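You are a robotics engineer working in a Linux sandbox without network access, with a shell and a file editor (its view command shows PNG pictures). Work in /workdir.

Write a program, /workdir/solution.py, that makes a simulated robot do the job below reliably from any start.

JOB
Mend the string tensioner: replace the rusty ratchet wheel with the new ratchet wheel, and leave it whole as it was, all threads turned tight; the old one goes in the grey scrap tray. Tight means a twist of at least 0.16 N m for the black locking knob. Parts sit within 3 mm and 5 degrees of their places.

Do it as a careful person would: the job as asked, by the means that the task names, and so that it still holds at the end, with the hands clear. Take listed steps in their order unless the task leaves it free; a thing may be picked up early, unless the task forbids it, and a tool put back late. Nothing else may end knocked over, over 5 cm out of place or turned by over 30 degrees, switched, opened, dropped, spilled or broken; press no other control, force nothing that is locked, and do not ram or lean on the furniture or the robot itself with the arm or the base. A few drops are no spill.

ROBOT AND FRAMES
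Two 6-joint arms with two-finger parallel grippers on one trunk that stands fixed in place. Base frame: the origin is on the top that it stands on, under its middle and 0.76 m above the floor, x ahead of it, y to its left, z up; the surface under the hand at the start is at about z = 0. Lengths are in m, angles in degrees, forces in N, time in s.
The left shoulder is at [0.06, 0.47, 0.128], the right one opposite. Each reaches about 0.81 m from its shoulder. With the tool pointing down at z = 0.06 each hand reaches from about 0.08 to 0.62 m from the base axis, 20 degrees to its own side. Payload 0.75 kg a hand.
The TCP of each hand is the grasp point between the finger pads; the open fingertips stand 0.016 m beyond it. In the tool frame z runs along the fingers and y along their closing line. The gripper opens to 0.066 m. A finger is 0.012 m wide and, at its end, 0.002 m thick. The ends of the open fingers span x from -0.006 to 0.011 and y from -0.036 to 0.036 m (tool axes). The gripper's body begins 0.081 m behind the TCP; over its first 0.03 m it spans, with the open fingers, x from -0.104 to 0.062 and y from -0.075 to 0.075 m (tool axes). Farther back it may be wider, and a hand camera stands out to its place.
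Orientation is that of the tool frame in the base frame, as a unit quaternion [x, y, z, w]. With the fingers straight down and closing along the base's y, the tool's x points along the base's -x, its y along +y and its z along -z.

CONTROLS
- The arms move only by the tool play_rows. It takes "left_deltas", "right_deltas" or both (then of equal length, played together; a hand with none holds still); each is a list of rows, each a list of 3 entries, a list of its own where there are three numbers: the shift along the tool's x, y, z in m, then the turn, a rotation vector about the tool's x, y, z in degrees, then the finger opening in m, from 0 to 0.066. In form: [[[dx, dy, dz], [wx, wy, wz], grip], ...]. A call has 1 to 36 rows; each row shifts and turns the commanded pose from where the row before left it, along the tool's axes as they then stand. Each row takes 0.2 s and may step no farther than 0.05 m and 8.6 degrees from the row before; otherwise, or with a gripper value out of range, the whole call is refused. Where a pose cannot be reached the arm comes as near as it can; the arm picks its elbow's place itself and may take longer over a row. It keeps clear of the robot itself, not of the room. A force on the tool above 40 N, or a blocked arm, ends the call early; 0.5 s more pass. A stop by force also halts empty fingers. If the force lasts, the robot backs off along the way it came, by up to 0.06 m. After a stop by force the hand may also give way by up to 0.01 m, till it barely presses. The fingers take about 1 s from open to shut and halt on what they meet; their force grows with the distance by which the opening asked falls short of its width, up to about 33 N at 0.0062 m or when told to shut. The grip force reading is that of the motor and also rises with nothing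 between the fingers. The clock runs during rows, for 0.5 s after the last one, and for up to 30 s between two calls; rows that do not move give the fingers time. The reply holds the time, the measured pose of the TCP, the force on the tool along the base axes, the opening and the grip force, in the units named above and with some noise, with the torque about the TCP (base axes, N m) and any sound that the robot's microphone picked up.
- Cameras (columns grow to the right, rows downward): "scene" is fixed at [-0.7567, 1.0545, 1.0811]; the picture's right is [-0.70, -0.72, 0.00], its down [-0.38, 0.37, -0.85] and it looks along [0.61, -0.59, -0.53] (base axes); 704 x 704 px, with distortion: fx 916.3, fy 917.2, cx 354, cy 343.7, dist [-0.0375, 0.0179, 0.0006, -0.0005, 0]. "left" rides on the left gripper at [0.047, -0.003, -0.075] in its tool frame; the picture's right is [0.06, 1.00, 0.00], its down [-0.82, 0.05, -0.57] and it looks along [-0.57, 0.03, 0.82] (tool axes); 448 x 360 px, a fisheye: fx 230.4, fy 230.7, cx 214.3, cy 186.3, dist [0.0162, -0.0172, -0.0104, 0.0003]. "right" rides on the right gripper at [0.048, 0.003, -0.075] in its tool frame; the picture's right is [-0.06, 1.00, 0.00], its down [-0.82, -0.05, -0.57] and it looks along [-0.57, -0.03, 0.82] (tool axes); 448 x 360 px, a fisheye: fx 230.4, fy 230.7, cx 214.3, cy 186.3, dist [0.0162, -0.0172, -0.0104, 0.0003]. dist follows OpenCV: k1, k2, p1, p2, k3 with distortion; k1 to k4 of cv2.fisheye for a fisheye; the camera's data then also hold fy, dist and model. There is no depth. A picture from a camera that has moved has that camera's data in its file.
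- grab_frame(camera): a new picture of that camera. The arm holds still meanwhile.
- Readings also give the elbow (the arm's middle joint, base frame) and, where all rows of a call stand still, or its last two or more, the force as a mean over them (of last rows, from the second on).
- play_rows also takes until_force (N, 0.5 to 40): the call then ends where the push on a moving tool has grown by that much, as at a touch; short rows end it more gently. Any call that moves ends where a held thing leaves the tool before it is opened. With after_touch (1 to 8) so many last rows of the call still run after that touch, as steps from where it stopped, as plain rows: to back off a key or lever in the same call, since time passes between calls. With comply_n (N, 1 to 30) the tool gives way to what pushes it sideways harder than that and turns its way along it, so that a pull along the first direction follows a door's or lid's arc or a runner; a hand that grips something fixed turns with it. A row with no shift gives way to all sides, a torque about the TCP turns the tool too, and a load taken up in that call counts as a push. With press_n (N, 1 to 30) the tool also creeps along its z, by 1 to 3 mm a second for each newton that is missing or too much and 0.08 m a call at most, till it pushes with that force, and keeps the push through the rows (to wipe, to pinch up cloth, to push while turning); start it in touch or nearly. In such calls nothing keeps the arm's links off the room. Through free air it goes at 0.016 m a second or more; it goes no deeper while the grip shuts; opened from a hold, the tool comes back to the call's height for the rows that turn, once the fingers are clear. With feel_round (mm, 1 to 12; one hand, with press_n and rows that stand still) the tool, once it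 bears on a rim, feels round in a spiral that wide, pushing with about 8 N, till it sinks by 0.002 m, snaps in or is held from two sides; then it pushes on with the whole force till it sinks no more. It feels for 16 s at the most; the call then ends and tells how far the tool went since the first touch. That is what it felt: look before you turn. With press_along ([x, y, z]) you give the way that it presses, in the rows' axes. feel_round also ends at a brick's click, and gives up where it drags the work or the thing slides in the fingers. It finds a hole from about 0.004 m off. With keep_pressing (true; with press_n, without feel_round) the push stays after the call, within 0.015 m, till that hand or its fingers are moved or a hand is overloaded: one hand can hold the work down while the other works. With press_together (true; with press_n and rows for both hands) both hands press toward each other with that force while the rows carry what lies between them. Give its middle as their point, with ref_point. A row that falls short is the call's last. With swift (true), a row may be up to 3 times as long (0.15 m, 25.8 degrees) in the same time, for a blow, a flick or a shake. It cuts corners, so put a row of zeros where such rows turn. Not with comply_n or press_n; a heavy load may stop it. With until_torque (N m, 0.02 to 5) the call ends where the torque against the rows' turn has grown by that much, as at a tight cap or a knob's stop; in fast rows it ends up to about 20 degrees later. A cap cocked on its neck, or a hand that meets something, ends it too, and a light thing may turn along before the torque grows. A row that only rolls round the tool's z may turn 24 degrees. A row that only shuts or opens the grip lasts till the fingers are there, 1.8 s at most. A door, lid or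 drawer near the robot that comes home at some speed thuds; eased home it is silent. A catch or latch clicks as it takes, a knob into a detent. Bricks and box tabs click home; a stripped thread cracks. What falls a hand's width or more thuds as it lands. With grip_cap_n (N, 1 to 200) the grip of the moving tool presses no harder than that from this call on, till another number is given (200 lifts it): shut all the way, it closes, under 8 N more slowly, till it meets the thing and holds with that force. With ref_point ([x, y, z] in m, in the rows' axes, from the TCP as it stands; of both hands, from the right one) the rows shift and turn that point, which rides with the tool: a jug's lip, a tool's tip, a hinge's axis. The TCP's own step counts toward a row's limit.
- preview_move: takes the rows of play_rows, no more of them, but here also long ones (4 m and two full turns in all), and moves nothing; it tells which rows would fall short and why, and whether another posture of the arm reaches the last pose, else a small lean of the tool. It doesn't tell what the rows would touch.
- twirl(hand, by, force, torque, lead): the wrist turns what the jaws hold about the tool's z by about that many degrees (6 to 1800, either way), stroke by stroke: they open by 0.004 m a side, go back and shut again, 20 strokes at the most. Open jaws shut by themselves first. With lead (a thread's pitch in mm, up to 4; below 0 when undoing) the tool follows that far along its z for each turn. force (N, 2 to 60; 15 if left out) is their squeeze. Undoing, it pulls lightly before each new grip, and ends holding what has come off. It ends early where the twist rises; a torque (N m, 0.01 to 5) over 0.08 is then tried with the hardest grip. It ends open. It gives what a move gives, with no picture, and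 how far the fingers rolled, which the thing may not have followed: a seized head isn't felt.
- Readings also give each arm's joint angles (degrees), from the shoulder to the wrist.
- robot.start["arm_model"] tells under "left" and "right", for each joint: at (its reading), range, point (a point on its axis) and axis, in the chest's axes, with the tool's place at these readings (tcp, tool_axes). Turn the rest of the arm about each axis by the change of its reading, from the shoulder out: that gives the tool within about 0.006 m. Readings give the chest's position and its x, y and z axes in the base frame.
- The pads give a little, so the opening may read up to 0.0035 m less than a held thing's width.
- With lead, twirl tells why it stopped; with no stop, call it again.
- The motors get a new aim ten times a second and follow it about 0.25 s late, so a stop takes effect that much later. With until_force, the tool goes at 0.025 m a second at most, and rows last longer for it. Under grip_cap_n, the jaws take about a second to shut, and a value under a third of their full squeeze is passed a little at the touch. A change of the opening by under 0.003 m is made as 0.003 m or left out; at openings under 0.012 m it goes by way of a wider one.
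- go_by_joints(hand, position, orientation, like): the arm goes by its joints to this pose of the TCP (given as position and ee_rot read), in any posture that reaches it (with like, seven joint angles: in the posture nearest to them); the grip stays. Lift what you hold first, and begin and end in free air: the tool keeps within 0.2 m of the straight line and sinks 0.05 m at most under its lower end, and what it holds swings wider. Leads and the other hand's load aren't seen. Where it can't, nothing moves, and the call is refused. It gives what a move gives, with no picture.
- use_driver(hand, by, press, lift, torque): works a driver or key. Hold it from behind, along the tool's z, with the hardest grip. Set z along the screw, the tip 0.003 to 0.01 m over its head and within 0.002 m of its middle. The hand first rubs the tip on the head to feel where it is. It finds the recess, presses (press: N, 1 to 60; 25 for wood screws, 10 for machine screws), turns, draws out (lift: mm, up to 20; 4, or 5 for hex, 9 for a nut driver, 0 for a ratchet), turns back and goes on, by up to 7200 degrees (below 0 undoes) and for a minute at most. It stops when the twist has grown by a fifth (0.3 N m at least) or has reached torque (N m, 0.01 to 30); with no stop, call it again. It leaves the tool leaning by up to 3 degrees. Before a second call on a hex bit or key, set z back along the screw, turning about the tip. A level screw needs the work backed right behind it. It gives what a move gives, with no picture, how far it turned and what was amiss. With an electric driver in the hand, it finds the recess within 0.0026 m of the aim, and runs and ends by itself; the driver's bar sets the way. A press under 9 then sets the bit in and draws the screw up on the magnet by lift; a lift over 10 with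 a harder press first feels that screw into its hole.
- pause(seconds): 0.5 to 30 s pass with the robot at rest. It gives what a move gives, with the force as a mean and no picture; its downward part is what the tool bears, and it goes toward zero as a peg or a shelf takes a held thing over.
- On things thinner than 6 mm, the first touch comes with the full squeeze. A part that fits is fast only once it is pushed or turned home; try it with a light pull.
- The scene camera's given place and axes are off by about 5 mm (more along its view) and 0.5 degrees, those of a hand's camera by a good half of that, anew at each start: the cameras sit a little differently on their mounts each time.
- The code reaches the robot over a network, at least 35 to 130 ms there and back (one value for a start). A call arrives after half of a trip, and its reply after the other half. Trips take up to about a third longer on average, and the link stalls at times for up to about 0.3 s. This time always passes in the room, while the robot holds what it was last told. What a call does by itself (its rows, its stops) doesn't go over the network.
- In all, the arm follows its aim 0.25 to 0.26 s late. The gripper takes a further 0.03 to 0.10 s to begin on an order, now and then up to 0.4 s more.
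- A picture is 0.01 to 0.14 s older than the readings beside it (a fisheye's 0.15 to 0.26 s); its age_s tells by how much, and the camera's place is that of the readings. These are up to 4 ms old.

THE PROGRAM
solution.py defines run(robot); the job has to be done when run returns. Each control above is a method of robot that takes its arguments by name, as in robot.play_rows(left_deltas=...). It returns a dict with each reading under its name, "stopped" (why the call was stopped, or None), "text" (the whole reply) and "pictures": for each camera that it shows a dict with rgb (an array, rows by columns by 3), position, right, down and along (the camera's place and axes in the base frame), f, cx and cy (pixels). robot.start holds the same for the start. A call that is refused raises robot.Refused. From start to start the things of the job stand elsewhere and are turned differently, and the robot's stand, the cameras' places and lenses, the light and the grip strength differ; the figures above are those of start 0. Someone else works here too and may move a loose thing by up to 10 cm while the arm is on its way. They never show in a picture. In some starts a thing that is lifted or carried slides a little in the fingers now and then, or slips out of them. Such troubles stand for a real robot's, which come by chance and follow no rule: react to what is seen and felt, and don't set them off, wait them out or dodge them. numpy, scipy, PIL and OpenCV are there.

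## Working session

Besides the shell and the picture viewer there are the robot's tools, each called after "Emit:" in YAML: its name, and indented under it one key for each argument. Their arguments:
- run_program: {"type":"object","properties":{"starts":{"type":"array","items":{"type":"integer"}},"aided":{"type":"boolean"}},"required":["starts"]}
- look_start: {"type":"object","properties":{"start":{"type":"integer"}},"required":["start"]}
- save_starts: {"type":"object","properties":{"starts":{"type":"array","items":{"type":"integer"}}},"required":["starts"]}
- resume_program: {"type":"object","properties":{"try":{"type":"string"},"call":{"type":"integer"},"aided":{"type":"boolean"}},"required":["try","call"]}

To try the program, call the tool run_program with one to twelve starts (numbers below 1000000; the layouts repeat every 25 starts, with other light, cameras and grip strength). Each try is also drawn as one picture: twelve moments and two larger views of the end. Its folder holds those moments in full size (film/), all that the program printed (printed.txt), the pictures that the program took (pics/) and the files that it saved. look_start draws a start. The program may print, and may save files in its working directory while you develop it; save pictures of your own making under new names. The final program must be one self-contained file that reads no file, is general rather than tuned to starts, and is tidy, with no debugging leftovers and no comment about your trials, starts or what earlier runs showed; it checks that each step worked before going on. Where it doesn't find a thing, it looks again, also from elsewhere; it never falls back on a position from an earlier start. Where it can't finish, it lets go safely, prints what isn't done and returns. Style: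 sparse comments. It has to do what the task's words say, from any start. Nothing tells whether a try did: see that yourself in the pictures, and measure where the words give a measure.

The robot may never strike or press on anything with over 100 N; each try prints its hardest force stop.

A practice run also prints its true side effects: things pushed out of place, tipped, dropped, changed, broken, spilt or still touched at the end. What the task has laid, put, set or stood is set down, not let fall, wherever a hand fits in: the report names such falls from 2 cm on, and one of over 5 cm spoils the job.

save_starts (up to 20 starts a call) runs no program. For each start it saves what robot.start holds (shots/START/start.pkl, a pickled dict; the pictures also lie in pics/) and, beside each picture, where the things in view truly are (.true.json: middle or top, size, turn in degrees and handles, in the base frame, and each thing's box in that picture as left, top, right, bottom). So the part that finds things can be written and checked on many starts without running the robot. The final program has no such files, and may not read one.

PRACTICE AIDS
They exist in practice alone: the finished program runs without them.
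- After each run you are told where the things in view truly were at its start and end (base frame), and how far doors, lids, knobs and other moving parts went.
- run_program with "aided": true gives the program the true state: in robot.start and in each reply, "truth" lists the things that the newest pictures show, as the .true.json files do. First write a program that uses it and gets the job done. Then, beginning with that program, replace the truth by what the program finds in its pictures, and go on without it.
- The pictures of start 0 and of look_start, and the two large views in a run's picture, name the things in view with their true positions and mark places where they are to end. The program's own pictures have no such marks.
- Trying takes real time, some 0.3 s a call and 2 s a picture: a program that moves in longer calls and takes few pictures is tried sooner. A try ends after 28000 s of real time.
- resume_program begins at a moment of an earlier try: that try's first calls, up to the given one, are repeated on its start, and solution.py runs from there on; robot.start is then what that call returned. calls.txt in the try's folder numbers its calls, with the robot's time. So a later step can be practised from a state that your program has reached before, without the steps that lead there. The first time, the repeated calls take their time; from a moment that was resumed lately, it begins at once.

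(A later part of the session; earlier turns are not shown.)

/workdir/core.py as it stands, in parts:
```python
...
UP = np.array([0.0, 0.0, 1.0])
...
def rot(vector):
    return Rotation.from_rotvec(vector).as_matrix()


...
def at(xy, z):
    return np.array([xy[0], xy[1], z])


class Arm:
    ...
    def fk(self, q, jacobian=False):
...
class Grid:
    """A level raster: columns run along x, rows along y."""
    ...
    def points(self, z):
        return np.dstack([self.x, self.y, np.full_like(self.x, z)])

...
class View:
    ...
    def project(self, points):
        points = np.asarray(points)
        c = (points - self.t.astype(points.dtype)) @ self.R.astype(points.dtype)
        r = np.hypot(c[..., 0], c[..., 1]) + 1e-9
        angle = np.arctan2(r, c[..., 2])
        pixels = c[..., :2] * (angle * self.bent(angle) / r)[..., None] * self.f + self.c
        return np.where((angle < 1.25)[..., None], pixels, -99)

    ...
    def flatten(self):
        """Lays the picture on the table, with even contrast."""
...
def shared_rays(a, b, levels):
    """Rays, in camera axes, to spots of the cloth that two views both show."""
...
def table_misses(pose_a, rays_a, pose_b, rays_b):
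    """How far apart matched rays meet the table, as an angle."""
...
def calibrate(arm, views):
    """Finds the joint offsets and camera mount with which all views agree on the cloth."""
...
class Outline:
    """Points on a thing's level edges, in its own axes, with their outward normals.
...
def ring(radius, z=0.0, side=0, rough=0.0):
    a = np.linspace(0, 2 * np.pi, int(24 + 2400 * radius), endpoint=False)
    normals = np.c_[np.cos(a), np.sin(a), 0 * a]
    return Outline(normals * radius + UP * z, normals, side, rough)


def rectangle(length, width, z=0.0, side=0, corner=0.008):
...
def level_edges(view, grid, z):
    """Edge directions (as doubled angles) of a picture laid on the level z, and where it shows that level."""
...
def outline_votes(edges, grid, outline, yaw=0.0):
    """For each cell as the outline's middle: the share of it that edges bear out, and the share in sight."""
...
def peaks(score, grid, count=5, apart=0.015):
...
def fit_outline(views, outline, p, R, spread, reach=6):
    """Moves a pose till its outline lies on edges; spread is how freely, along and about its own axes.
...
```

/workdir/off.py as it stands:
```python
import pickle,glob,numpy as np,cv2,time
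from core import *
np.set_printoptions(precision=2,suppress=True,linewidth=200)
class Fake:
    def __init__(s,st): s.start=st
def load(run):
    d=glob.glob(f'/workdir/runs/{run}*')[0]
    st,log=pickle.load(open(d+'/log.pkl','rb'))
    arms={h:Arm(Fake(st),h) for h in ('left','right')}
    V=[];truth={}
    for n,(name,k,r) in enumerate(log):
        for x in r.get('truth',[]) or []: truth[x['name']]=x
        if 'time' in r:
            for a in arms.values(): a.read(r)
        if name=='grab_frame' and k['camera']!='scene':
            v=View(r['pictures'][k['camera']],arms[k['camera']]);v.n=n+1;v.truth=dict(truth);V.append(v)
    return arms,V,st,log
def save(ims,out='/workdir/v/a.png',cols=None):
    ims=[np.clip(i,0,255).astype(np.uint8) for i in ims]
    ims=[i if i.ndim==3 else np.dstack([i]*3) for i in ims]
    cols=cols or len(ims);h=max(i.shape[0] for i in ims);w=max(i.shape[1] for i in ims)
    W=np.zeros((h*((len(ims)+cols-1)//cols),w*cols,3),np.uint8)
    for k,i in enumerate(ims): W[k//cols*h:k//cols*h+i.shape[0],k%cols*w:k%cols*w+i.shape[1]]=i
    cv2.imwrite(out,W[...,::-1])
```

Emit:
run_program:
  starts: [2,8,15,24,3,22,17]
  aided: true

```text
start 2: the program ran to its end; ended at 69 s after 38 calls; force stops 0; side effects: none; picture: runs/012_start2/film.png
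truly, at the start (base frame, m): tensioner base middle [0.2, -0.021, 0.061], turned -57.0 degrees; new ratchet wheel middle [0.198, 0.234, 0.015], turned 53.0 degrees; brass drum half middle [0.2, -0.021, 0.052], turned -57.0 degrees; blue drum half middle [0.2, -0.021, 0.066], turned -57.0 degrees; white nylon collar middle [0.2, -0.021, 0.081], turned -57.0 degrees; red hand wheel middle [0.2, -0.021, 0.098], turned -57.0 degrees; black locking knob middle [0.2, -0.021, 0.12], turned -57.0 degrees; rusty ratchet wheel middle [0.2, -0.021, 0.038], turned -57.0 degrees; winder scrap top [0.235, -0.272, 0.004], turned -56.0 degrees; grey scrap tray middle [0.235, -0.272, 0.016], turned -56.0 degrees; tensioner leaflet middle [0.441, -0.108, 0.133], turned -90.0 degrees; purple racket string middle [0.54, 0.457, 0.001]; string hook middle [0.303, 0.603, 0.006], turned 96.0 degrees; stringing awl middle [0.296, 0.667, 0.006], turned 70.0 degrees; torn-off packet strip middle [0.515, 0.664, 0.0], its own corners [[0.564, 0.639, 0.0], [0.569, 0.658, 0.0], [0.465, 0.688, 0.0], [0.46, 0.67, 0.0]], 100% lying open; green-grip racket middle [0.599, 0.344, 0.011], turned 86.0 degrees
truly, at the end (base frame, m): tensioner base middle [0.2, -0.021, 0.061], turned -57.0 degrees; new ratchet wheel middle [0.198, 0.234, 0.015], turned 53.0 degrees; brass drum half middle [0.2, -0.021, 0.052], turned -57.0 degrees; blue drum half middle [0.2, -0.021, 0.066], turned -57.0 degrees; white nylon collar middle [0.2, -0.021, 0.081], turned -57.0 degrees; red hand wheel middle [0.2, -0.021, 0.098], turned -57.0 degrees; black locking knob middle [0.2, -0.021, 0.12], turned -57.0 degrees; rusty ratchet wheel middle [0.2, -0.021, 0.038], turned -57.0 degrees; winder scrap top [0.235,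 -0.272, 0.004], turned -56.0 degrees; grey scrap tray middle [0.235, -0.272, 0.016], turned -56.0 degrees; spare part board middle [0.141, 0.226, 0.01], turned -113.0 degrees; tensioner leaflet middle [0.441, -0.108, 0.133], turned -90.0 degrees; string hook middle [0.303, 0.603, 0.006], turned 96.0 degrees; stringing awl middle [0.296, 0.667, 0.006], turned 70.0 degrees; purple racket string middle [0.54, 0.457, 0.001]; green-grip racket middle [0.599, 0.344, 0.011], turned 86.0 degrees
True (10, np.float64(0.31375434572680194)) [-0.4  -0.29  2.75  1.47 -5.96] [-4.12  2.1   5.53]
True (20, np.float64(0.21716100089314144)) [ 0.34 -0.36 -2.35 -0.82  1.81] [-0.73 -0.74 -1.15]
Traceback (most recent call last):
  File "solution.py", line 541, in run
    test(spy)
    ~~~~^^^^^
  File "solution.py", line 520, in test
    A.go(at(c-r*d, z), R); A.look()
    ~~~~^^^^^^^^^^^^^^^^^
  File "solution.py", line 168, in go
    return self.follow([(np.asarray(p, float), R)], **options)
           ~~~~~~~~~~~^^^^^^^^^^^^^^^^^^^^^^^^^^^^^^^^^^^^^^^^
  File "solution.py", line 143, in follow
    q = self.ik(p + k * (to_p - p), R @ rot(k * turn), q + self.offsets) - self.offsets
        ~~~~~~~^^^^^^^^^^^^^^^^^^^^^^^^^^^^^^^^^^^^^^^^^^^^^^^^^^^^^^^^^
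  File "solution.py", line 83, in ik
    raise Trouble(f"the {self.side} arm cannot reach {np.round(p, 3)}")
<run_path>.Trouble: the right arm cannot reach [ 0.18 -0.08  0.15]

start 8: the program ran to its end; ended at 68 s after 37 calls; force stops 0; side effects: none; picture: runs/012_start8/film.png
truly, at the start (base frame, m): tensioner base middle [0.198, -0.083, 0.061], turned -38.0 degrees; new ratchet wheel middle [0.17, 0.236, 0.014], turned 33.0 degrees; brass drum half middle [0.198, -0.083, 0.052], turned -38.0 degrees; blue drum half middle [0.198, -0.083, 0.066], turned -38.0 degrees; white nylon collar middle [0.198, -0.083, 0.081], turned -38.0 degrees; red hand wheel middle [0.198, -0.083, 0.098], turned -38.0 degrees; black locking knob middle [0.198, -0.083, 0.12], turned -38.0 degrees; rusty ratchet wheel middle [0.198, -0.083, 0.038], turned -38.0 degrees; winder scrap top [0.196, -0.324, 0.004], turned -107.0 degrees; string hook middle [0.303, 0.553, 0.006], turned 96.0 degrees; grey scrap tray middle [0.196, -0.324, 0.016], turned -107.0 degrees; stringing awl middle [0.296, 0.617, 0.006], turned 70.0 degrees; purple racket string middle [0.54, 0.407, 0.001]; torn-off packet strip middle [0.514, 0.614, 0.0], its own corners [[0.563, 0.59, 0.0], [0.569, 0.608, 0.0], [0.465, 0.638, 0.0], [0.46, 0.62, 0.0]], 100% lying open; tensioner leaflet middle [0.436, -0.123, 0.133], turned -92.0 degrees; clipper lever middle [0.408, 0.722, 0.013], turned to -0.0 degrees (shut 0.0, open 16.0)
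truly, at the end (base frame, m): tensioner base middle [0.198, -0.083, 0.061], turned -38.0 degrees; new ratchet wheel middle [0.17, 0.236, 0.014], turned 33.0 degrees; brass drum half middle [0.198, -0.083, 0.052], turned -38.0 degrees; blue drum half middle [0.198, -0.083, 0.066], turned -38.0 degrees; white nylon collar middle [0.198, -0.083, 0.081], turned -38.0 degrees; red hand wheel middle [0.198, -0.083, 0.098], turned -38.0 degrees; black locking knob middle [0.198, -0.083, 0.12], turned -38.0 degrees; rusty ratchet wheel middle [0.198, -0.083, 0.038], turned -38.0 degrees; winder scrap top [0.196, -0.324, 0.004], turned -107.0 degrees; tensioner leaflet middle [0.436, -0.123, 0.133], turned -92.0 degrees; string hook middle [0.303, 0.553, 0.006], turned 96.0 degrees; spare part board middle [0.169, 0.184, 0.01], turned -96.0 degrees; stringing awl middle [0.296, 0.617, 0.006], turned 70.0 degrees; grey scrap tray middle [0.196, -0.324, 0.016], turned -107.0 degrees; purple racket string middle [0.54, 0.407, 0.001]; torn-off packet strip middle [0.514, 0.614, 0.0], its own corners [[0.563, 0.59, 0.0], [0.569, 0.608, 0.0], [0.465, 0.638, 0.0], [0.46, 0.62, 0.0]], 100% lying open
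truly, parts that move: clipper lever turns from 0 (shut) to 16 (open) degrees: -0 at the start, -0 to -0 on the way, -0 at the end
True (10, np.float64(0.23194715674932803)) [-0.01 -0.11 -1.7   1.25  1.02] [-1.5   0.43  1.59]
True (21, np.float64(0.27554090743390613)) [ 0.59  0.49 -2.01 -0.61  0.2 ] [ 2.58 -2.63 -8.53]

start 15: the program ran to its end; ended at 67 s after 37 calls; force stops 0; side effects: none; picture: runs/012_start15/film.png
truly, at the start (base frame, m): tensioner base middle [0.183, 0.042, 0.061], turned -101.0 degrees; new ratchet wheel middle [0.143, 0.269, 0.013], turned 62.0 degrees; brass drum half middle [0.183, 0.042, 0.052], turned -101.0 degrees; blue drum half middle [0.183, 0.042, 0.066], turned -101.0 degrees; white nylon collar middle [0.183, 0.042, 0.081], turned -101.0 degrees; red hand wheel middle [0.183, 0.042, 0.098], turned -101.0 degrees; black locking knob middle [0.183, 0.042, 0.12], turned -101.0 degrees; rusty ratchet wheel middle [0.183, 0.042, 0.038], turned -101.0 degrees; winder scrap top [0.157, -0.296, 0.004], turned -109.0 degrees; tensioner leaflet middle [0.389, -0.145, 0.133], turned -88.0 degrees; string hook middle [0.253, 0.603, 0.006], turned 96.0 degrees; grey scrap tray middle [0.157, -0.296, 0.016], turned -109.0 degrees; stringing awl middle [0.246, 0.667, 0.006], turned 70.0 degrees; purple racket string middle [0.49, 0.457, 0.001]; torn-off packet strip middle [0.464, 0.664, 0.0], its own corners [[0.513, 0.64, 0.0], [0.519, 0.658, 0.0], [0.415, 0.688, 0.0], [0.41, 0.67, 0.0]], 100% lying open; clipper lever middle [0.358, 0.772, 0.013], turned to -0.0 degrees (shut 0.0, open 16.0)
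truly, at the end (base frame, m): tensioner base middle [0.183, 0.042, 0.061], turned -101.0 degrees; new ratchet wheel middle [0.143, 0.269, 0.013], turned 62.0 degrees; brass drum half middle [0.183, 0.042, 0.052], turned -101.0 degrees; blue drum half middle [0.183, 0.042, 0.066], turned -101.0 degrees; white nylon collar middle [0.183, 0.042, 0.081], turned -101.0 degrees; red hand wheel middle [0.183, 0.042, 0.098], turned -101.0 degrees; black locking knob middle [0.183, 0.042, 0.12], turned -101.0 degrees; rusty ratchet wheel middle [0.183, 0.042, 0.038], turned -101.0 degrees; winder scrap top [0.157, -0.296, 0.004], turned -109.0 degrees; spare part board middle [0.105, 0.224, 0.01], turned -107.0 degrees; tensioner leaflet middle [0.389, -0.145, 0.133], turned -88.0 degrees; string hook middle [0.253, 0.603, 0.006], turned 96.0 degrees; purple racket string middle [0.49, 0.457, 0.001]; stringing awl middle [0.246, 0.667, 0.006], turned 70.0 degrees; grey scrap tray middle [0.157, -0.296, 0.016], turned -109.0 degrees; green-grip racket middle [0.549, 0.345, 0.011], turned 86.0 degrees
truly, parts that move: clipper lever turns from 0 (shut) to 16 (open) degrees: -0 at the start, -0 to -0 on the way, -0 at the end
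True (10, np.float64(0.18708891646323095)) [ 0.25 -0.18 -3.59 -0.72 -1.64] [ 4.3   1.87 -0.66]
True (21, np.float64(0.1934349254629346)) [ 0.43 -0.41 -2.78 -0.43 -0.36] [-3.16  2.43  1.14]

start 24: the program ran to its end; ended at 66 s after 37 calls; force stops 0; side effects: none; picture: runs/012_start24/film.png
truly, at the start (base frame, m): tensioner base middle [0.169, -0.111, 0.061], turned -83.0 degrees; new ratchet wheel middle [0.223, 0.224, 0.016], turned -82.0 degrees; brass drum half middle [0.169, -0.111, 0.052], turned -83.0 degrees; blue drum half middle [0.169, -0.111, 0.066], turned -83.0 degrees; white nylon collar middle [0.169, -0.111, 0.081], turned -83.0 degrees; red hand wheel middle [0.169, -0.111, 0.098], turned -83.0 degrees; black locking knob middle [0.169, -0.111, 0.12], turned -83.0 degrees; rusty ratchet wheel middle [0.169, -0.111, 0.038], turned -83.0 degrees; winder scrap top [0.289, -0.325, 0.004], turned -80.0 degrees; string hook middle [0.403, 0.603, 0.006], turned 96.0 degrees; grey scrap tray middle [0.289, -0.325, 0.016], turned -80.0 degrees; stringing awl middle [0.396, 0.667, 0.006], turned 70.0 degrees; purple racket string middle [0.64, 0.457, 0.001]; torn-off packet strip middle [0.614, 0.664, 0.0], its own corners [[0.663, 0.64, 0.0], [0.669, 0.658, 0.0], [0.565, 0.688, 0.0], [0.56, 0.67, 0.0]], 100% lying open; spare part board middle [0.223, 0.224, 0.01], turned -82.0 degrees; clipper lever middle [0.508, 0.772, 0.013], turned to -0.0 degrees (shut 0.0, open 16.0)
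truly, at the end (base frame, m): tensioner base middle [0.169, -0.111, 0.061], turned -83.0 degrees; new ratchet wheel middle [0.223, 0.224, 0.016], turned -82.0 degrees; brass drum half middle [0.169, -0.111, 0.052], turned -83.0 degrees; blue drum half middle [0.169, -0.111, 0.066], turned -83.0 degrees; white nylon collar middle [0.169, -0.111, 0.081], turned -83.0 degrees; red hand wheel middle [0.169, -0.111, 0.098], turned -83.0 degrees; black locking knob middle [0.169, -0.111, 0.12], turned -83.0 degrees; rusty ratchet wheel middle [0.169, -0.111, 0.038], turned -83.0 degrees; spare part board middle [0.223, 0.224, 0.01], turned -82.0 degrees; grey scrap tray middle [0.289, -0.325, 0.016], turned -80.0 degrees; tensioner leaflet middle [0.511, -0.106, 0.133], turned -88.0 degrees; string hook middle [0.403, 0.603, 0.006], turned 96.0 degrees; stringing awl middle [0.396, 0.667, 0.006], turned 70.0 degrees
truly, parts that move: clipper lever turns from 0 (shut) to 16 (open) degrees: -0 at the start, -0 to -0 on the way, -0 at the end
True (10, np.float64(0.2113600014447228)) [ 0.25 -0.66 -3.72 -0.18 -2.24] [ 1.53 -0.46  0.31]
True (21, np.float64(0.24015993984456066)) [ 0.22  0.15  0.61 -0.49 -2.58] [-0.67 -0.05  0.56]

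start 3: the program ran to its end; ended at 68 s after 37 calls; force stops 0; side effects: none; picture: runs/012_start3/film.png
truly, at the start (base frame, m): tensioner base middle [0.178, 0.022, 0.061], turned -106.0 degrees; new ratchet wheel middle [0.16, 0.214, 0.016], turned -70.0 degrees; brass drum half middle [0.178, 0.022, 0.052], turned -106.0 degrees; blue drum half middle [0.178, 0.022, 0.066], turned -106.0 degrees; white nylon collar middle [0.178, 0.022, 0.081], turned -106.0 degrees; red hand wheel middle [0.178, 0.022, 0.098], turned -106.0 degrees; black locking knob middle [0.178, 0.022, 0.12], turned -106.0 degrees; rusty ratchet wheel middle [0.178, 0.022, 0.038], turned -106.0 degrees; winder scrap top [0.264, -0.348, 0.004], turned -110.0 degrees; tensioner leaflet middle [0.491, -0.186, 0.133], turned -99.0 degrees; grey scrap tray middle [0.264, -0.348, 0.016], turned -110.0 degrees; spare part board middle [0.191, 0.208, 0.01], turned -94.0 degrees
truly, at the end (base frame, m): tensioner base middle [0.178, 0.022, 0.061], turned -106.0 degrees; new ratchet wheel middle [0.16, 0.214, 0.016], turned -70.0 degrees; brass drum half middle [0.178, 0.022, 0.052], turned -106.0 degrees; blue drum half middle [0.178, 0.022, 0.066], turned -106.0 degrees; white nylon collar middle [0.178, 0.022, 0.081], turned -106.0 degrees; red hand wheel middle [0.178, 0.022, 0.098], turned -106.0 degrees; black locking knob middle [0.178, 0.022, 0.12], turned -106.0 degrees; rusty ratchet wheel middle [0.178, 0.022, 0.038], turned -106.0 degrees; winder scrap top [0.264, -0.348, 0.004], turned -110.0 degrees; spare part board middle [0.191, 0.208, 0.01], turned -94.0 degrees; stringing awl middle [0.346, 0.667, 0.006], turned 70.0 degrees; tensioner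 leaflet middle [0.491, -0.186, 0.133], turned -99.0 degrees; purple racket string middle [0.59, 0.457, 0.001]; grey scrap tray middle [0.264, -0.348, 0.016], turned -110.0 degrees
True (10, np.float64(0.25541655395673746)) [-0.03 -0.58 -0.37  4.05  1.45] [2.22 0.55 0.04]
True (21, np.float64(0.15536890954086297)) [-0.03  0.25  1.34  2.02  0.78] [-0.77  0.82  1.71]

start 22: the program ran to its end; ended at 66 s after 37 calls; force stops 0; side effects: none; picture: runs/012_start22/film.png
truly, at the start (base frame, m): tensioner base middle [0.148, -0.068, 0.061], turned -79.0 degrees; new ratchet wheel middle [0.198, 0.281, 0.016], turned -96.0 degrees; brass drum half middle [0.148, -0.068, 0.052], turned -79.0 degrees; blue drum half middle [0.148, -0.068, 0.066], turned -79.0 degrees; white nylon collar middle [0.148, -0.068, 0.081], turned -79.0 degrees; red hand wheel middle [0.148, -0.068, 0.098], turned -79.0 degrees; black locking knob middle [0.148, -0.068, 0.12], turned -79.0 degrees; rusty ratchet wheel middle [0.148, -0.068, 0.038], turned -79.0 degrees; winder scrap top [0.215, -0.284, 0.004], turned -71.0 degrees; string hook middle [0.303, 0.603, 0.006], turned 96.0 degrees; stringing awl middle [0.296, 0.667, 0.006], turned 70.0 degrees; grey scrap tray middle [0.215, -0.284, 0.016], turned -71.0 degrees; tensioner leaflet middle [0.422, -0.142, 0.133], turned -86.0 degrees; spare part board middle [0.157, 0.276, 0.01], turned -71.0 degrees; purple racket string middle [0.54, 0.457, 0.001]; torn-off packet strip middle [0.514, 0.664, 0.0], its own corners [[0.563, 0.64, 0.0], [0.569, 0.658, 0.0], [0.465, 0.688, 0.0], [0.46, 0.67, 0.0]], 100% lying open
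truly, at the end (base frame, m): tensioner base middle [0.148, -0.068, 0.061], turned -79.0 degrees; new ratchet wheel middle [0.198, 0.281, 0.016], turned -96.0 degrees; brass drum half middle [0.148, -0.068, 0.052], turned -79.0 degrees; blue drum half middle [0.148, -0.068, 0.066], turned -79.0 degrees; white nylon collar middle [0.148, -0.068, 0.081], turned -79.0 degrees; red hand wheel middle [0.148, -0.068, 0.098], turned -79.0 degrees; black locking knob middle [0.148, -0.068, 0.12], turned -79.0 degrees; rusty ratchet wheel middle [0.148, -0.068, 0.038], turned -79.0 degrees; winder scrap top [0.215, -0.284, 0.004], turned -71.0 degrees; spare part board middle [0.157, 0.276, 0.01], turned -71.0 degrees; grey scrap tray middle [0.215, -0.284, 0.016], turned -71.0 degrees; tensioner leaflet middle [0.422, -0.142, 0.133], turned -86.0 degrees; purple racket string middle [0.54, 0.457, 0.001]; green-grip racket middle [0.599, 0.345, 0.011], turned 86.0 degrees
True (10, np.float64(0.14968330709351174)) [ 0.04 -0.22  0.09 -0.03  1.76] [ 1.26 -1.09 -0.5 ]
True (21, np.float64(0.19816968336151314)) [ 0.13  0.01  1.05 -0.91 -1.27] [ 0.11  2.42 -0.44]

start 17: the program ran to its end; ended at 65 s after 37 calls; force stops 0; side effects: none; picture: runs/012_start17/film.png
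truly, at the start (base frame, m): tensioner base middle [0.306, -0.106, 0.061], turned -128.0 degrees; new ratchet wheel middle [0.295, 0.156, 0.014], turned 71.0 degrees; brass drum half middle [0.306, -0.106, 0.052], turned -128.0 degrees; blue drum half middle [0.306, -0.106, 0.066], turned -128.0 degrees; white nylon collar middle [0.306, -0.106, 0.081], turned -128.0 degrees; red hand wheel middle [0.306, -0.106, 0.098], turned -128.0 degrees; black locking knob middle [0.306, -0.106, 0.12], turned -128.0 degrees; rusty ratchet wheel middle [0.306, -0.106, 0.038], turned -128.0 degrees; winder scrap top [0.334, -0.359, 0.004], turned -99.0 degrees; grey scrap tray middle [0.334, -0.359, 0.016], turned -99.0 degrees; string hook middle [0.453, 0.553, 0.006], turned 96.0 degrees; stringing awl middle [0.446, 0.617, 0.006], turned 70.0 degrees; purple racket string middle [0.69, 0.407, 0.001]; spare part board middle [0.265, 0.198, 0.01], turned -63.0 degrees; torn-off packet strip middle [0.665, 0.614, 0.0], its own corners [[0.714, 0.589, 0.0], [0.719, 0.608, 0.0], [0.615, 0.638, 0.0], [0.61, 0.62, 0.0]], 100% lying open; tensioner leaflet middle [0.587, -0.086, 0.133], turned -82.0 degrees
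truly, at the end (base frame, m): tensioner base middle [0.306, -0.106, 0.061], turned -128.0 degrees; new ratchet wheel middle [0.295, 0.156, 0.014], turned 71.0 degrees; brass drum half middle [0.306, -0.106, 0.052], turned -128.0 degrees; blue drum half middle [0.306, -0.106, 0.066], turned -128.0 degrees; white nylon collar middle [0.306, -0.106, 0.081], turned -128.0 degrees; red hand wheel middle [0.306, -0.106, 0.098], turned -128.0 degrees; black locking knob middle [0.306, -0.106, 0.12], turned -128.0 degrees; rusty ratchet wheel middle [0.306, -0.106, 0.038], turned -128.0 degrees; winder scrap top [0.334, -0.359, 0.004], turned -99.0 degrees; spare part board middle [0.265, 0.198, 0.01], turned -63.0 degrees; tensioner leaflet middle [0.587, -0.086, 0.133], turned -82.0 degrees; grey scrap tray middle [0.334, -0.359, 0.016], turned -99.0 degrees; string hook middle [0.453, 0.553, 0.006], turned 96.0 degrees; stringing awl middle [0.446, 0.617, 0.006], turned 70.0 degrees
True (10, np.float64(0.2295523512333955)) [ 0.36 -0.04 -2.43  0.37 -0.98] [-1.36  0.46  4.12]
True (21, np.float64(0.4056086852593064)) [ 0.7  -0.17 -6.71  2.23  0.97] [-4.28  2.06  1.32]
```

```bash
cd /workdir && cat > an10.py <<'E'
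from off import *
D={}
for s in (2,8,15,24,3,22,17):
    arms,V,st,log=load(f'012_start{s}')
    if s==2: arms,V,st,log=load('012_start2/')
    d={}
    for h in arms:
        vs=[v for v in V if v.arm.side==h]
        calibrate(arms[h],vs);A=arms[h]
        print(s,h,A.fit,np.degrees(A.errors[:5]),A.errors[5:8]*1000,np.degrees(A.errors[8:]))
        for v in vs: del v.flat,v.flat_seen
        d[h]=vs
    D[s]=d
pickle.dump(D,open('v/S.pkl','wb'))
E
sed -i "s|d=glob.glob(f'/workdir/runs/{run}\*')\[0\]|d=(glob.glob(f'/workdir/runs/{run}')+glob.glob(f'/workdir/runs/{run}*'))[0]|" off.py; sed -i "/if s==2: arms/d" an10.py; time python3 an10.py
cat > an11.py <<'E'
from off import *
D=pickle.load(open('v/S.pkl','rb'))
G=Grid((0.05,-0.25),(0.4,0.15),0.001)
I=np.eye(3);T=1e-6
for s,d in D.items():
    V=d['right'];tr=V[-1].truth
    num=den=0
    for v in V[:7]:
        for r,z in ((.0165,.133),(.0255,.107)):
            a,b=outline_votes(level_edges(v,G,z),G,ring(r));num=num+a;den=den+b
    pk=peaks(num/(den+1),G,2)
    o=ring(.0165,0,-1)+ring(.0255,-.026,-1)
    p,R,q,seen=fit_outline(V[4:],ring(.0165,0,-1),at(pk[0][0],.133),I,[.003,.003,.003,T,T,T])
    print(s,[(np.round(a*1000),round(b,2)) for a,b in pk],p*1000,round(q,2),np.array(tr['black locking knob']['centre'])*1000)
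    print('   per view',[np.round((fit_outline([v],ring(.0165,0,-1),p,I,[.003,.003,T,T,T,T])[0]-p)[:2]*1000,1).tolist() for v in V[3:]])
    w=np.array(tr['black locking knob']['centre'][:2]);sh=V[0].arm.points[0][:2]
    dy=np.arctan2(*(p[:2]-sh)[::-1])-np.arctan2(*(w-sh)[::-1]);print('   waist',np.degrees(dy).round(2),'radial',(np.linalg.norm(p[:2]-sh)-np.linalg.norm(w-sh)).round(4))
    Rb=rot(UP*(np.radians(tr['tensioner base']['yaw'])+dy))
    pb,Rb,q,seen=fit_outline(V,rectangle(.19,.124,0,-1),at(p,.018),Rb,[.003,.003,.003,T,T,.02],reach=8)
    out=[]
    o=rectangle(.19,.124,0,-1)
    for n in ((1,0),(-1,0),(0,1),(0,-1)):
        m=(o.normals[:,:2]@n)>.9
        pp,_,qq,_=fit_outline(V,Outline(o.points[m],o.normals[m],-1),pb,Rb,[.003*abs(n[0])+T,.003*abs(n[1])+T,.003,T,T,T])
        out.append((round(float(((Rb.T@(pp-p))[:2]+o.points[m][0,:2])@n*1000),1),round(float(pp[2]*1000),1),round(qq,2)))
    print('   base',Rb.T@(pb-at(p,0))*1000,round(q,2),out)
E
python3 an11.py
```

```text
2 left (27, np.float64(0.4704117521763869)) [-0.2   0.05  2.66  0.96 -5.97] [-4.16  1.36  2.14] [-0.14 -0.01  0.05]
2 right (35, np.float64(0.24197786990783435)) [ 0.3  -0.34 -2.41 -0.81  1.86] [-0.45 -1.19 -0.87] [0.2  0.01 0.03]
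8 left (27, np.float64(0.26073447058055554)) [ 0.03 -0.25 -1.69  1.43  1.05] [-1.1  -0.17  2.48] [-0.03 -0.34 -0.01]
8 right (36, np.float64(0.2997754886097179)) [ 0.56  0.48 -2.   -0.55  0.2 ] [ 3.06 -2.9  -7.72] [0.37 0.37 0.03]
15 left (27, np.float64(0.2593544270117389)) [ 0.26 -0.14 -3.63 -0.71 -1.58] [ 4.6   1.86 -0.54] [ 0.06 -0.04 -0.  ]
15 right (35, np.float64(0.20920759554185203)) [ 0.41 -0.42 -2.82 -0.39 -0.33] [-2.79  2.14  1.6 ] [ 0.34 -0.05 -0.02]
24 left (28, np.float64(0.2284941184479713)) [ 0.42 -0.61 -3.74 -0.35 -2.29] [ 1.68 -0.54 -1.05] [0.29 0.06 0.03]
24 right (36, np.float64(0.23385612106614898)) [ 0.13  0.17  0.61 -0.47 -2.58] [-0.58 -0.17  0.98] [-0.09 -0.   -0.02]
3 left (27, np.float64(0.3283404627838176)) [-0.06 -0.42 -0.45  3.86  1.54] [ 1.89  0.43 -1.27] [-0.2   0.04 -0.02]
3 right (36, np.float64(0.18296639249830518)) [-0.17  0.29  1.35  2.01  0.73] [-0.77  0.9   2.16] [-0.09 -0.29 -0.  ]
22 left (28, np.float64(0.18692786306514603)) [ 0.06 -0.15  0.11 -0.13  1.72] [ 1.24 -1.58 -1.14] [-0.13 -0.3  -0.  ]
22 right (36, np.float64(0.24839751354725245)) [ 0.11  0.18  1.09 -1.08 -1.26] [ 0.32  2.34 -0.98] [ 0.21  0.27 -0.03]
17 left (28, np.float64(0.27928138887216125)) [ 0.49  0.06 -2.37  0.1  -1.16] [-1.58  0.11  2.37] [-0.23  0.2   0.01]
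17 right (36, np.float64(0.38399922161331573)) [ 0.83 -0.14 -6.75  2.14  0.96] [-3.76  1.85  0.77] [ 0.36  0.22 -0.01]
2 [(array([209., -25.]), 0.53), (array([ 50., -42.]), 0.24)] [208.98 -25.49 132.53] 0.62 [200. -21. 120.]
   per view [[0.0, 0.0], [-0.3, -0.6], [-0.0, -0.4], [0.2, 0.5], [0.7, 0.3], [-0.0, -0.5]]
   waist -1.21 radial -0.0015
   base [ 0.37  0.   18.3 ] 0.59 [(95.2, 19.0, 0.92), (94.0, 19.7, 0.55), (61.2, 19.8, 0.52), (61.6, 19.5, 0.8)]
8 [(array([201., -85.]), 0.59), (array([334., 148.]), 0.21)] [200.99 -85.32 133.29] 0.56 [198. -83. 120.]
   per view [[0.0, 0.0], [-0.4, -0.4], [-0.3, -0.6], [0.3, 0.3], [0.6, 0.5], [-0.3, -0.8]]
   waist -0.5 radial -0.0012
   base [-0.77 -0.98 17.8 ] 0.6 [(94.0, 18.7, 0.8), (94.9, 20.1, 0.7), (59.4, 20.5, 0.49), (62.4, 19.4, 0.75)]
15 [(array([192.,  39.]), 0.48), (array([ 50., -41.]), 0.21)] [191.8   38.09 133.  ] 0.69 [183.  42. 120.]
   per view [[0.0, 0.0], [-0.3, -0.3], [0.1, -0.3], [0.4, 0.6], [0.3, 0.6], [-0.1, -0.4]]
   waist -1.03 radial -0.0017
   base [-0.74  0.43 17.12] 0.58 [(94.2, 18.2, 0.74), (94.2, 19.9, 0.53), (61.8, 18.9, 0.63), (62.2, 13.8, 0.67)]
24 [(array([ 169., -109.]), 0.51), (array([277., 109.]), 0.19)] [ 169.19 -109.12  132.49] 0.7 [ 169. -111.  120.]
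   per view [[0.0, 0.0], [0.3, -0.1], [0.1, -0.3], [0.4, 0.1], [0.0, 0.5], [-0.2, -0.4]]
   waist 0.06 radial 0.0019
   base [ 0.44 -0.08 17.06] 0.58 [(95.4, 16.7, 0.75), (93.3, 19.5, 0.46), (61.5, 18.6, 0.6), (62.0, 17.0, 0.63)]
3 [(array([164.,  25.]), 0.52), (array([167.,  10.]), 0.2)] [163.78  24.55 132.5 ] 0.72 [178.  22. 120.]
   per view [[0.0, 0.0], [-0.3, -0.4], [-0.2, -0.6], [0.2, 0.1], [0.2, 0.4], [-0.1, -0.5]]
   waist 1.64 radial -0.0006
   base [ 0.11  0.22 16.42] 0.53 [(95.0, 17.0, 0.76), (92.9, 20.3, 0.39), (61.8, 17.8, 0.61), (61.8, 15.5, 0.54)]
22 [(array([148., -66.]), 0.49), (array([ 52., -41.]), 0.21)] [148.68 -66.58 132.52] 0.65 [148. -68. 120.]
   per view [[0.0, 0.0], [-0.2, -0.3], [0.0, 0.0], [0.3, 0.3], [0.3, 0.3], [-0.2, -0.7]]
   waist -0.05 radial 0.0015
   base [ 0.4  -0.54 17.52] 0.52 [(90.9, 18.8, 0.8), (93.3, 19.1, 0.48), (60.9, 19.5, 0.67), (61.4, 8.2, 0.48)]
17 [(array([ 312., -120.]), 0.55), (array([ 52., -43.]), 0.26)] [ 311.78 -120.13  131.39] 0.57 [ 306. -106.  120.]
   per view [[1.9, 0.2], [0.0, 0.0], [0.1, 0.1], [1.4, 0.3], [2.6, -0.2], [-0.1, -0.3]]
   waist -1.69 radial -0.0083
   base [-0.21  0.6  16.27] 0.58 [(94.1, 18.9, 0.74), (94.1, 18.9, 0.41), (61.5, 18.6, 0.7), (59.4, 21.6, 0.7)]
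real	0m49.144s
user	0m52.019s
sys	0m7.710s
```

```bash
cd /workdir && cat > an12.py <<'E'
from off import *
D=pickle.load(open('v/S.pkl','rb'))
P={}
for s,d in D.items():
  for h,V in d.items():
    for v in V: v.flatten()
    pairs=[(i,j,shared_rays(V[i],V[j],0)) for i in range(len(V)) for j in range(i)]
    P[s,h]=(V[0].arm,[v.q for v in V],[p for p in pairs if p[2]])
for k in P: P[k][0].robot=None;P[k][0].reply=None
pickle.dump(P,open('v/P.pkl','wb'))
E
python3 an12.py; cat > an13.py <<'E'
from off import *
P=pickle.load(open('v/P.pkl','rb'))
def solve(A,Q,pairs,spread,extra):
    def pose(q,i,e):
        dq,dp,dr=extra(q,i,e[11:],A)
        p,R=A.fk(q+np.r_[0,e[:5]]+dq)
        return R@rot(e[8:11]+dr)@A.eye_R,p+dp+R@(A.eye_t+e[5:8])
    def f(x):
        ps=[pose(q,i,x*spread) for i,q in enumerate(Q)]
        e=np.concatenate([table_misses(ps[i],a[::2],ps[j],b[::2]) for i,j,(a,b) in pairs])/0.002
        return np.r_[e/(1+e*e)**.25,x]
    x0=np.r_[A.errors,np.zeros(len(spread)-11)]/spread
    r=least_squares(f,x0,max_nfev=15)
    return np.median(np.abs(r.fun))*1,r.x*spread
z6,z3=np.zeros(6),np.zeros(3)
base=np.r_[np.radians([0.3,0.3,3,3,3]),[.003]*3,np.radians([.3]*3)]
loose=np.r_[np.radians([3,3,3,3,3]),[.003]*3,np.radians([.3]*3)]
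if __name__=='__main__':
  for k in [(17,'right'),(2,'left'),(3,'left'),(8,'right'),(22,'left')]:
    A,Q,pairs=P[k];print(k)
    m,e=solve(A,Q,pairs,base,lambda q,i,e,A:(z6,z3,z3));print('  base %.3f'%m,np.degrees(e[:5]),e[5:8]*1000,np.degrees(e[8:11]))
    m,e=solve(A,Q,pairs,loose,lambda q,i,e,A:(z6,z3,z3));print('  loose %.3f'%m,np.degrees(e[:5]),e[5:8]*1000,np.degrees(e[8:11]))
    m,e=solve(A,Q,pairs,np.r_[loose,[.03]*6],lambda q,i,e,A:(e*(q-Q[-1]),z3,z3));print('  scale %.3f'%m,np.degrees(e[:5]),e[5:8]*1000,np.degrees(e[8:11]),e[11:]*100)
    n=len(Q)
    m,e=solve(A,Q,pairs,np.r_[loose,np.radians([.3]*6*n)],lambda q,i,e,A:(e[6*i:6*i+6],z3,z3));print('  perview %.3f'%m,np.degrees(e[:5]),e[5:8]*1000,np.degrees(e[8:11]))
    if k[0] in(17,2): print(np.c_[np.degrees(e[11:]).reshape(n,6),np.degrees(Q).round()])
E
time python3 an13.py
```

```text
(17, 'right')
  base 0.380 [ 0.82 -0.16 -6.75  2.16  0.96] [-3.75  1.86  0.92] [ 0.36  0.22 -0.01]
  loose 0.380 [ 0.84 -0.17 -6.75  2.17  0.96] [-3.75  1.86  0.92] [ 0.36  0.22 -0.01]
  scale 0.349 [ 0.98  0.04 -6.84  1.85  0.99] [-3.24  1.39 -0.61] [ 0.26  0.1  -0.  ] [-0.38 -0.8  -0.4  -0.35  0.22  0.06]
  perview 0.093 [ 0.58  0.15 -7.17  2.08  0.92] [-1.61  0.9  -0.61] [ 0.11 -0.    0.  ]
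[[  0.13  -0.1   -0.01  -0.2   -0.12  -0.    34.   -20.   106.    -0.    94.     0.  ]
 [ -0.02  -0.06   0.05   0.11   0.19  -0.15  76.   -23.   114.     0.    89.     1.  ]
 [  0.02   0.07  -0.06  -0.04   0.04  -0.07  55.   -21.   122.    -0.    79.   -45.  ]
 [ -0.05  -0.05  -0.    -0.16  -0.05   0.01  49.     1.    95.     0.    85.    45.  ]
 [ -0.     0.03  -0.07   0.1    0.14  -0.01  70.     3.    82.    -0.    95.     0.  ]
 [  0.    -0.     0.07   0.08  -0.03   0.1   65.    14.    77.    -0.    89.   -45.  ]
 [ -0.07   0.04  -0.02   0.08   0.06   0.04  70.    23.    62.    -0.    96.    40.  ]
 [ -0.04   0.04   0.01  -0.06  -0.06  -0.    56.    16.    79.     7.    82.    59.  ]
 [  0.04   0.04   0.05   0.01  -0.13   0.09  56.    15.    80.     6.    82.   -61.  ]]
(2, 'left')
  base 0.467 [-0.22  0.06  2.67  0.95 -5.99] [-4.19  1.35  2.14] [-0.14 -0.    0.05]
  loose 0.466 [-0.23  0.07  2.66  0.95 -5.99] [-4.19  1.35  2.16] [-0.14 -0.    0.05]
  scale 0.382 [-0.39  0.45  2.88  0.59 -6.09] [-4.43  1.27  1.66] [-0.17  0.03  0.05] [ 0.09  0.28 -0.06 -4.44  0.38 -0.05]
  perview 0.127 [-0.22  0.07  3.14  0.95 -5.95] [-3.44  1.35  1.66] [-0.11 -0.04  0.05]
[[ -0.14   0.01   0.05  -0.17   0.19   0.08  27.   -23.   108.    -0.    94.    -0.  ]
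 [  0.03   0.02   0.01   0.04  -0.07   0.05  56.   -20.   123.     0.    77.   -44.  ]
 [ -0.06  -0.03  -0.04  -0.12   0.12   0.01  48.     0.    95.    -0.    85.    45.  ]
 [ -0.17  -0.12  -0.    -0.03  -0.03  -0.01  66.    -4.    92.    -0.    92.    -0.  ]
 [ -0.06   0.    -0.05   0.03  -0.04  -0.07  71.   -20.   130.     0.    71.    40.  ]
 [  0.09   0.04   0.01   0.06  -0.08  -0.02  60.   -10.   127.    -3.    62.     6.  ]
 [  0.13   0.01  -0.02   0.03  -0.    -0.06  60.    -6.   130.    -3.    55.    66.  ]
 [  0.18   0.05   0.04   0.19  -0.09  -0.04  60.    -7.   130.    -3.    56.   -54.  ]]
(3, 'left')
  base 0.328 [-0.07 -0.4  -0.46  3.85  1.54] [ 1.9   0.38 -1.29] [-0.21  0.04 -0.02]
  loose 0.328 [-0.06 -0.41 -0.46  3.85  1.54] [ 1.9   0.38 -1.29] [-0.21  0.04 -0.02]
  scale 0.282 [-0.32 -0.11 -0.42  3.86  1.49] [ 1.95  0.65 -0.82] [-0.15 -0.02 -0.02] [ 0.29 -0.75 -0.68  7.05 -0.46 -0.05]
  perview 0.100 [-0.16 -0.43 -0.26  4.23  1.73] [ 2.85  0.75 -1.14] [-0.03 -0.13 -0.02]
(8, 'right')
  base 0.304 [ 0.55  0.48 -2.   -0.56  0.2 ] [ 3.03 -2.91 -7.71] [0.37 0.38 0.03]
  loose 0.302 [ 0.56  0.49 -2.   -0.56  0.2 ] [ 3.03 -2.91 -7.77] [0.37 0.38 0.03]
  scale 0.282 [ 0.25  0.17 -1.98  0.08  0.15] [ 2.29 -2.67 -3.28] [0.44 0.49 0.02] [ 0.    0.59  0.03 -1.73 -0.75  0.08]
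  perview 0.111 [ 0.21 -0.11 -2.64  0.21  0.26] [ 3.02 -3.51 -1.76] [0.11 0.18 0.03]
(22, 'left')
  base 0.187 [ 0.05 -0.15  0.11 -0.13  1.72] [ 1.24 -1.58 -1.08] [-0.12 -0.3  -0.  ]
  loose 0.186 [ 0.05 -0.16  0.11 -0.12  1.72] [ 1.24 -1.58 -1.09] [-0.12 -0.3  -0.  ]
  scale 0.152 [ 0.04 -0.07  0.14 -0.24  1.75] [ 1.29 -1.57 -1.51] [-0.12 -0.3  -0.  ] [ 0.08  0.33  0.24 -7.37  0.35 -0.03]
  perview 0.108 [ 0.06 -0.29  0.03 -0.04  1.83] [ 1.47 -1.67 -0.74] [-0.09 -0.28 -0.  ]
real	0m5.142s
user	0m9.884s
sys	0m0.072s
```

```bash
cd /workdir && cat > an14.py <<'E'
from an13 import *
def solve2(A,Q,pairs,spread,posef):
    def f(x):
        ps=[posef(A,q,i,x*spread) for i,q in enumerate(Q)]
        e=np.concatenate([table_misses(ps[i],a[::2],ps[j],b[::2]) for i,j,(a,b) in pairs])/0.002
        return np.r_[e/(1+e*e)**.25,x]
    x0=np.r_[A.errors,np.zeros(len(spread)-11)]/spread
    r=least_squares(f,x0,max_nfev=15)
    return np.median(np.abs(r.fun))*1,r.x*spread
def tilt(A,q,i,e):
    p,R=A.fk(q+np.r_[0,e[:5]]); W=rot(np.r_[e[11:13],0]); b=A.points[0]*[1,1,0]
    p=b+W@(p-b);R=W@R
    return R@rot(e[8:11])@A.eye_R,p+R@(A.eye_t+e[5:8])
def shift(A,q,i,e):
    p,R=A.fk(q+np.r_[0,e[:5]])
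    return R@rot(e[8:11])@A.eye_R,p+R@(A.eye_t+e[5:8])+UP*e[11]
def sag(A,q,i,e):
    d=np.r_[0,e[:5]];d[1]+=e[11]*np.sin(q[1]+.2)+e[12]*np.sin(q[1]+q[2]);d[2]+=e[13]*np.sin(q[1]+q[2])
    p,R=A.fk(q+d)
    return R@rot(e[8:11])@A.eye_R,p+R@(A.eye_t+e[5:8])
if __name__=='__main__':
  for k in P:
    A,Q,pairs=P[k];print(k,'%.3f'%A.fit[1])
    for nm,f,sp in (('tilt',tilt,[.02]*2),('shift',shift,[.005]),('sag',sag,[.02]*3)):
        m,e=solve2(A,Q,pairs,np.r_[loose,sp],f)
        if nm=='tilt' or k[0] in (17,2): print('  %s %.3f'%(nm,m),np.degrees(e[:5]),e[5:8]*1000,np.degrees(e[8:11]),np.degrees(e[11:]))
E
time python3 an14.py
```

```text
(2, 'left') 0.470
  tilt 0.286 [-0.3   0.1   2.68  1.03 -5.94] [-3.94  1.03  2.28] [-0.23 -0.06  0.05] [-0.32  0.59]
  shift 0.373 [-0.32  0.    2.84  1.07 -6.07] [ -4.17   1.04 -13.46] [-0.21 -0.02  0.05] [-0.94]
  sag 0.437 [ 0.37  0.15  2.66  1.16 -5.95] [-3.97  1.38  2.43] [-0.13 -0.02  0.05] [-0.38 -0.52 -0.47]
(2, 'right') 0.242
  tilt 0.235 [ 0.25 -0.39 -2.41 -0.75  1.85] [-0.23 -1.61 -0.71] [ 0.12 -0.05  0.03] [-0.18 -0.2 ]
  shift 0.240 [ 0.29 -0.33 -2.4  -0.82  1.85] [-0.46 -1.19  0.75] [0.2  0.02 0.03] [0.09]
  sag 0.211 [-0.63 -2.3  -2.42 -0.96  1.87] [-0.65 -1.19 -1.16] [0.19 0.04 0.03] [0.09 0.79 2.2 ]
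(8, 'left') 0.261
  tilt 0.222 [-0.11 -0.19 -1.72  1.44  1.09] [-0.96 -0.12  2.01] [-0.03 -0.37 -0.01] [0.02 0.27]
(8, 'right') 0.300
  tilt 0.164 [ 0.66  0.39 -2.01 -0.45  0.21] [ 3.46 -3.93 -5.94] [0.17 0.24 0.04] [-0.1 -0.8]
(15, 'left') 0.259
  tilt 0.202 [ 0.4  -0.23 -3.56 -0.73 -1.7 ] [ 4.42  1.97 -0.3 ] [ 0.09 -0.   -0.  ] [ 0.13 -0.32]
(15, 'right') 0.209
  tilt 0.164 [ 0.08 -0.39 -2.79 -0.35 -0.36] [-2.47  1.69  1.34] [ 0.25 -0.11 -0.02] [-0.4  -0.09]
(24, 'left') 0.228
  tilt 0.218 [ 0.11 -0.58 -3.76 -0.28 -2.28] [ 1.97 -0.44 -1.64] [ 0.31 -0.01  0.03] [0.27 0.29]
(24, 'right') 0.234
  tilt 0.213 [ 0.14  0.16  0.62 -0.46 -2.59] [-0.5  -0.35  1.1 ] [-0.12 -0.02 -0.02] [-0.06 -0.15]
(3, 'left') 0.328
  tilt 0.256 [-0.52 -0.32 -0.48  3.97  1.57] [ 2.47  0.54 -1.71] [-0.19 -0.07 -0.02] [0.19 0.56]
(3, 'right') 0.183
  tilt 0.182 [-0.26  0.31  1.36  2.01  0.72] [-0.68  0.82  1.96] [-0.1 -0.3  0. ] [-0.11  0.01]
(22, 'left') 0.187
  tilt 0.172 [ 0.09 -0.16  0.09 -0.11  1.76] [ 1.23 -1.6  -0.98] [-0.13 -0.3  -0.  ] [-0.1   0.06]
(22, 'right') 0.248
  tilt 0.220 [ 0.3   0.14  1.09 -1.06 -1.26] [ 0.28  2.21 -0.6 ] [ 0.19  0.25 -0.03] [ 0.1  -0.26]
(17, 'left') 0.279
  tilt 0.207 [ 0.36  0.   -2.39  0.19 -1.14] [-1.4   0.38  2.91] [-0.15  0.14  0.01] [ 0.27 -0.24]
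  shift 0.276 [ 0.45  0.02 -2.43  0.21 -1.09] [-1.39  0.18 -5.15] [-0.21  0.14  0.01] [-0.46]
  sag 0.242 [ 2.02 -0.37 -2.35  0.27 -1.16] [-1.27  0.11  2.46] [-0.23  0.15  0.01] [-0.3  -1.4   0.11]
(17, 'right') 0.384
  tilt 0.266 [ 0.27 -0.25 -6.74  2.43  0.93] [-2.55  1.08  2.44] [ 0.18 -0.02 -0.  ] [-0.7  -0.39]
  shift 0.376 [ 0.68 -0.23 -6.8   2.34  0.98] [-3.52  1.71 -1.92] [ 0.33  0.18 -0.01] [-0.24]
  sag 0.350 [ 1.77 -2.71 -6.81  2.14  0.97] [-3.21  1.67  0.27] [ 0.3   0.14 -0.01] [-0.21 -0.75  2.44]
real	0m4.997s
user	0m9.706s
sys	0m0.084s
```

```bash
cd /workdir && cat > an15.py <<'E'
from off import *
D=pickle.load(open('v/S.pkl','rb'))
ims=[]
for s,h in ((8,'right'),(17,'right'),(2,'left'),(24,'right')):
    V=D[s][h]
    m=np.median([v.rgb for v in V],0);v=V[0]
    im=cv2.resize((255*(m/255)**.6)[110:300,60:380],None,fx=2.6,fy=2.6,interpolation=cv2.INTER_CUBIC)
    for sg in(-1,1):
        for x,z in ((.006,.016),(-.006,.016),(.011,.016),(.006,-.02),(-.006,-.02)):
            u=(v.project(v.tool_p+v.tool_R@[x,sg*v.width/2,z])-[60,110]+.5)*2.6
            cv2.circle(im,(int(u[0]),int(u[1])),2,(0,255,0),-1)
    ims.append(im)
save(ims,cols=2)
E
python3 an15.py
```

```text
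(no output)
```

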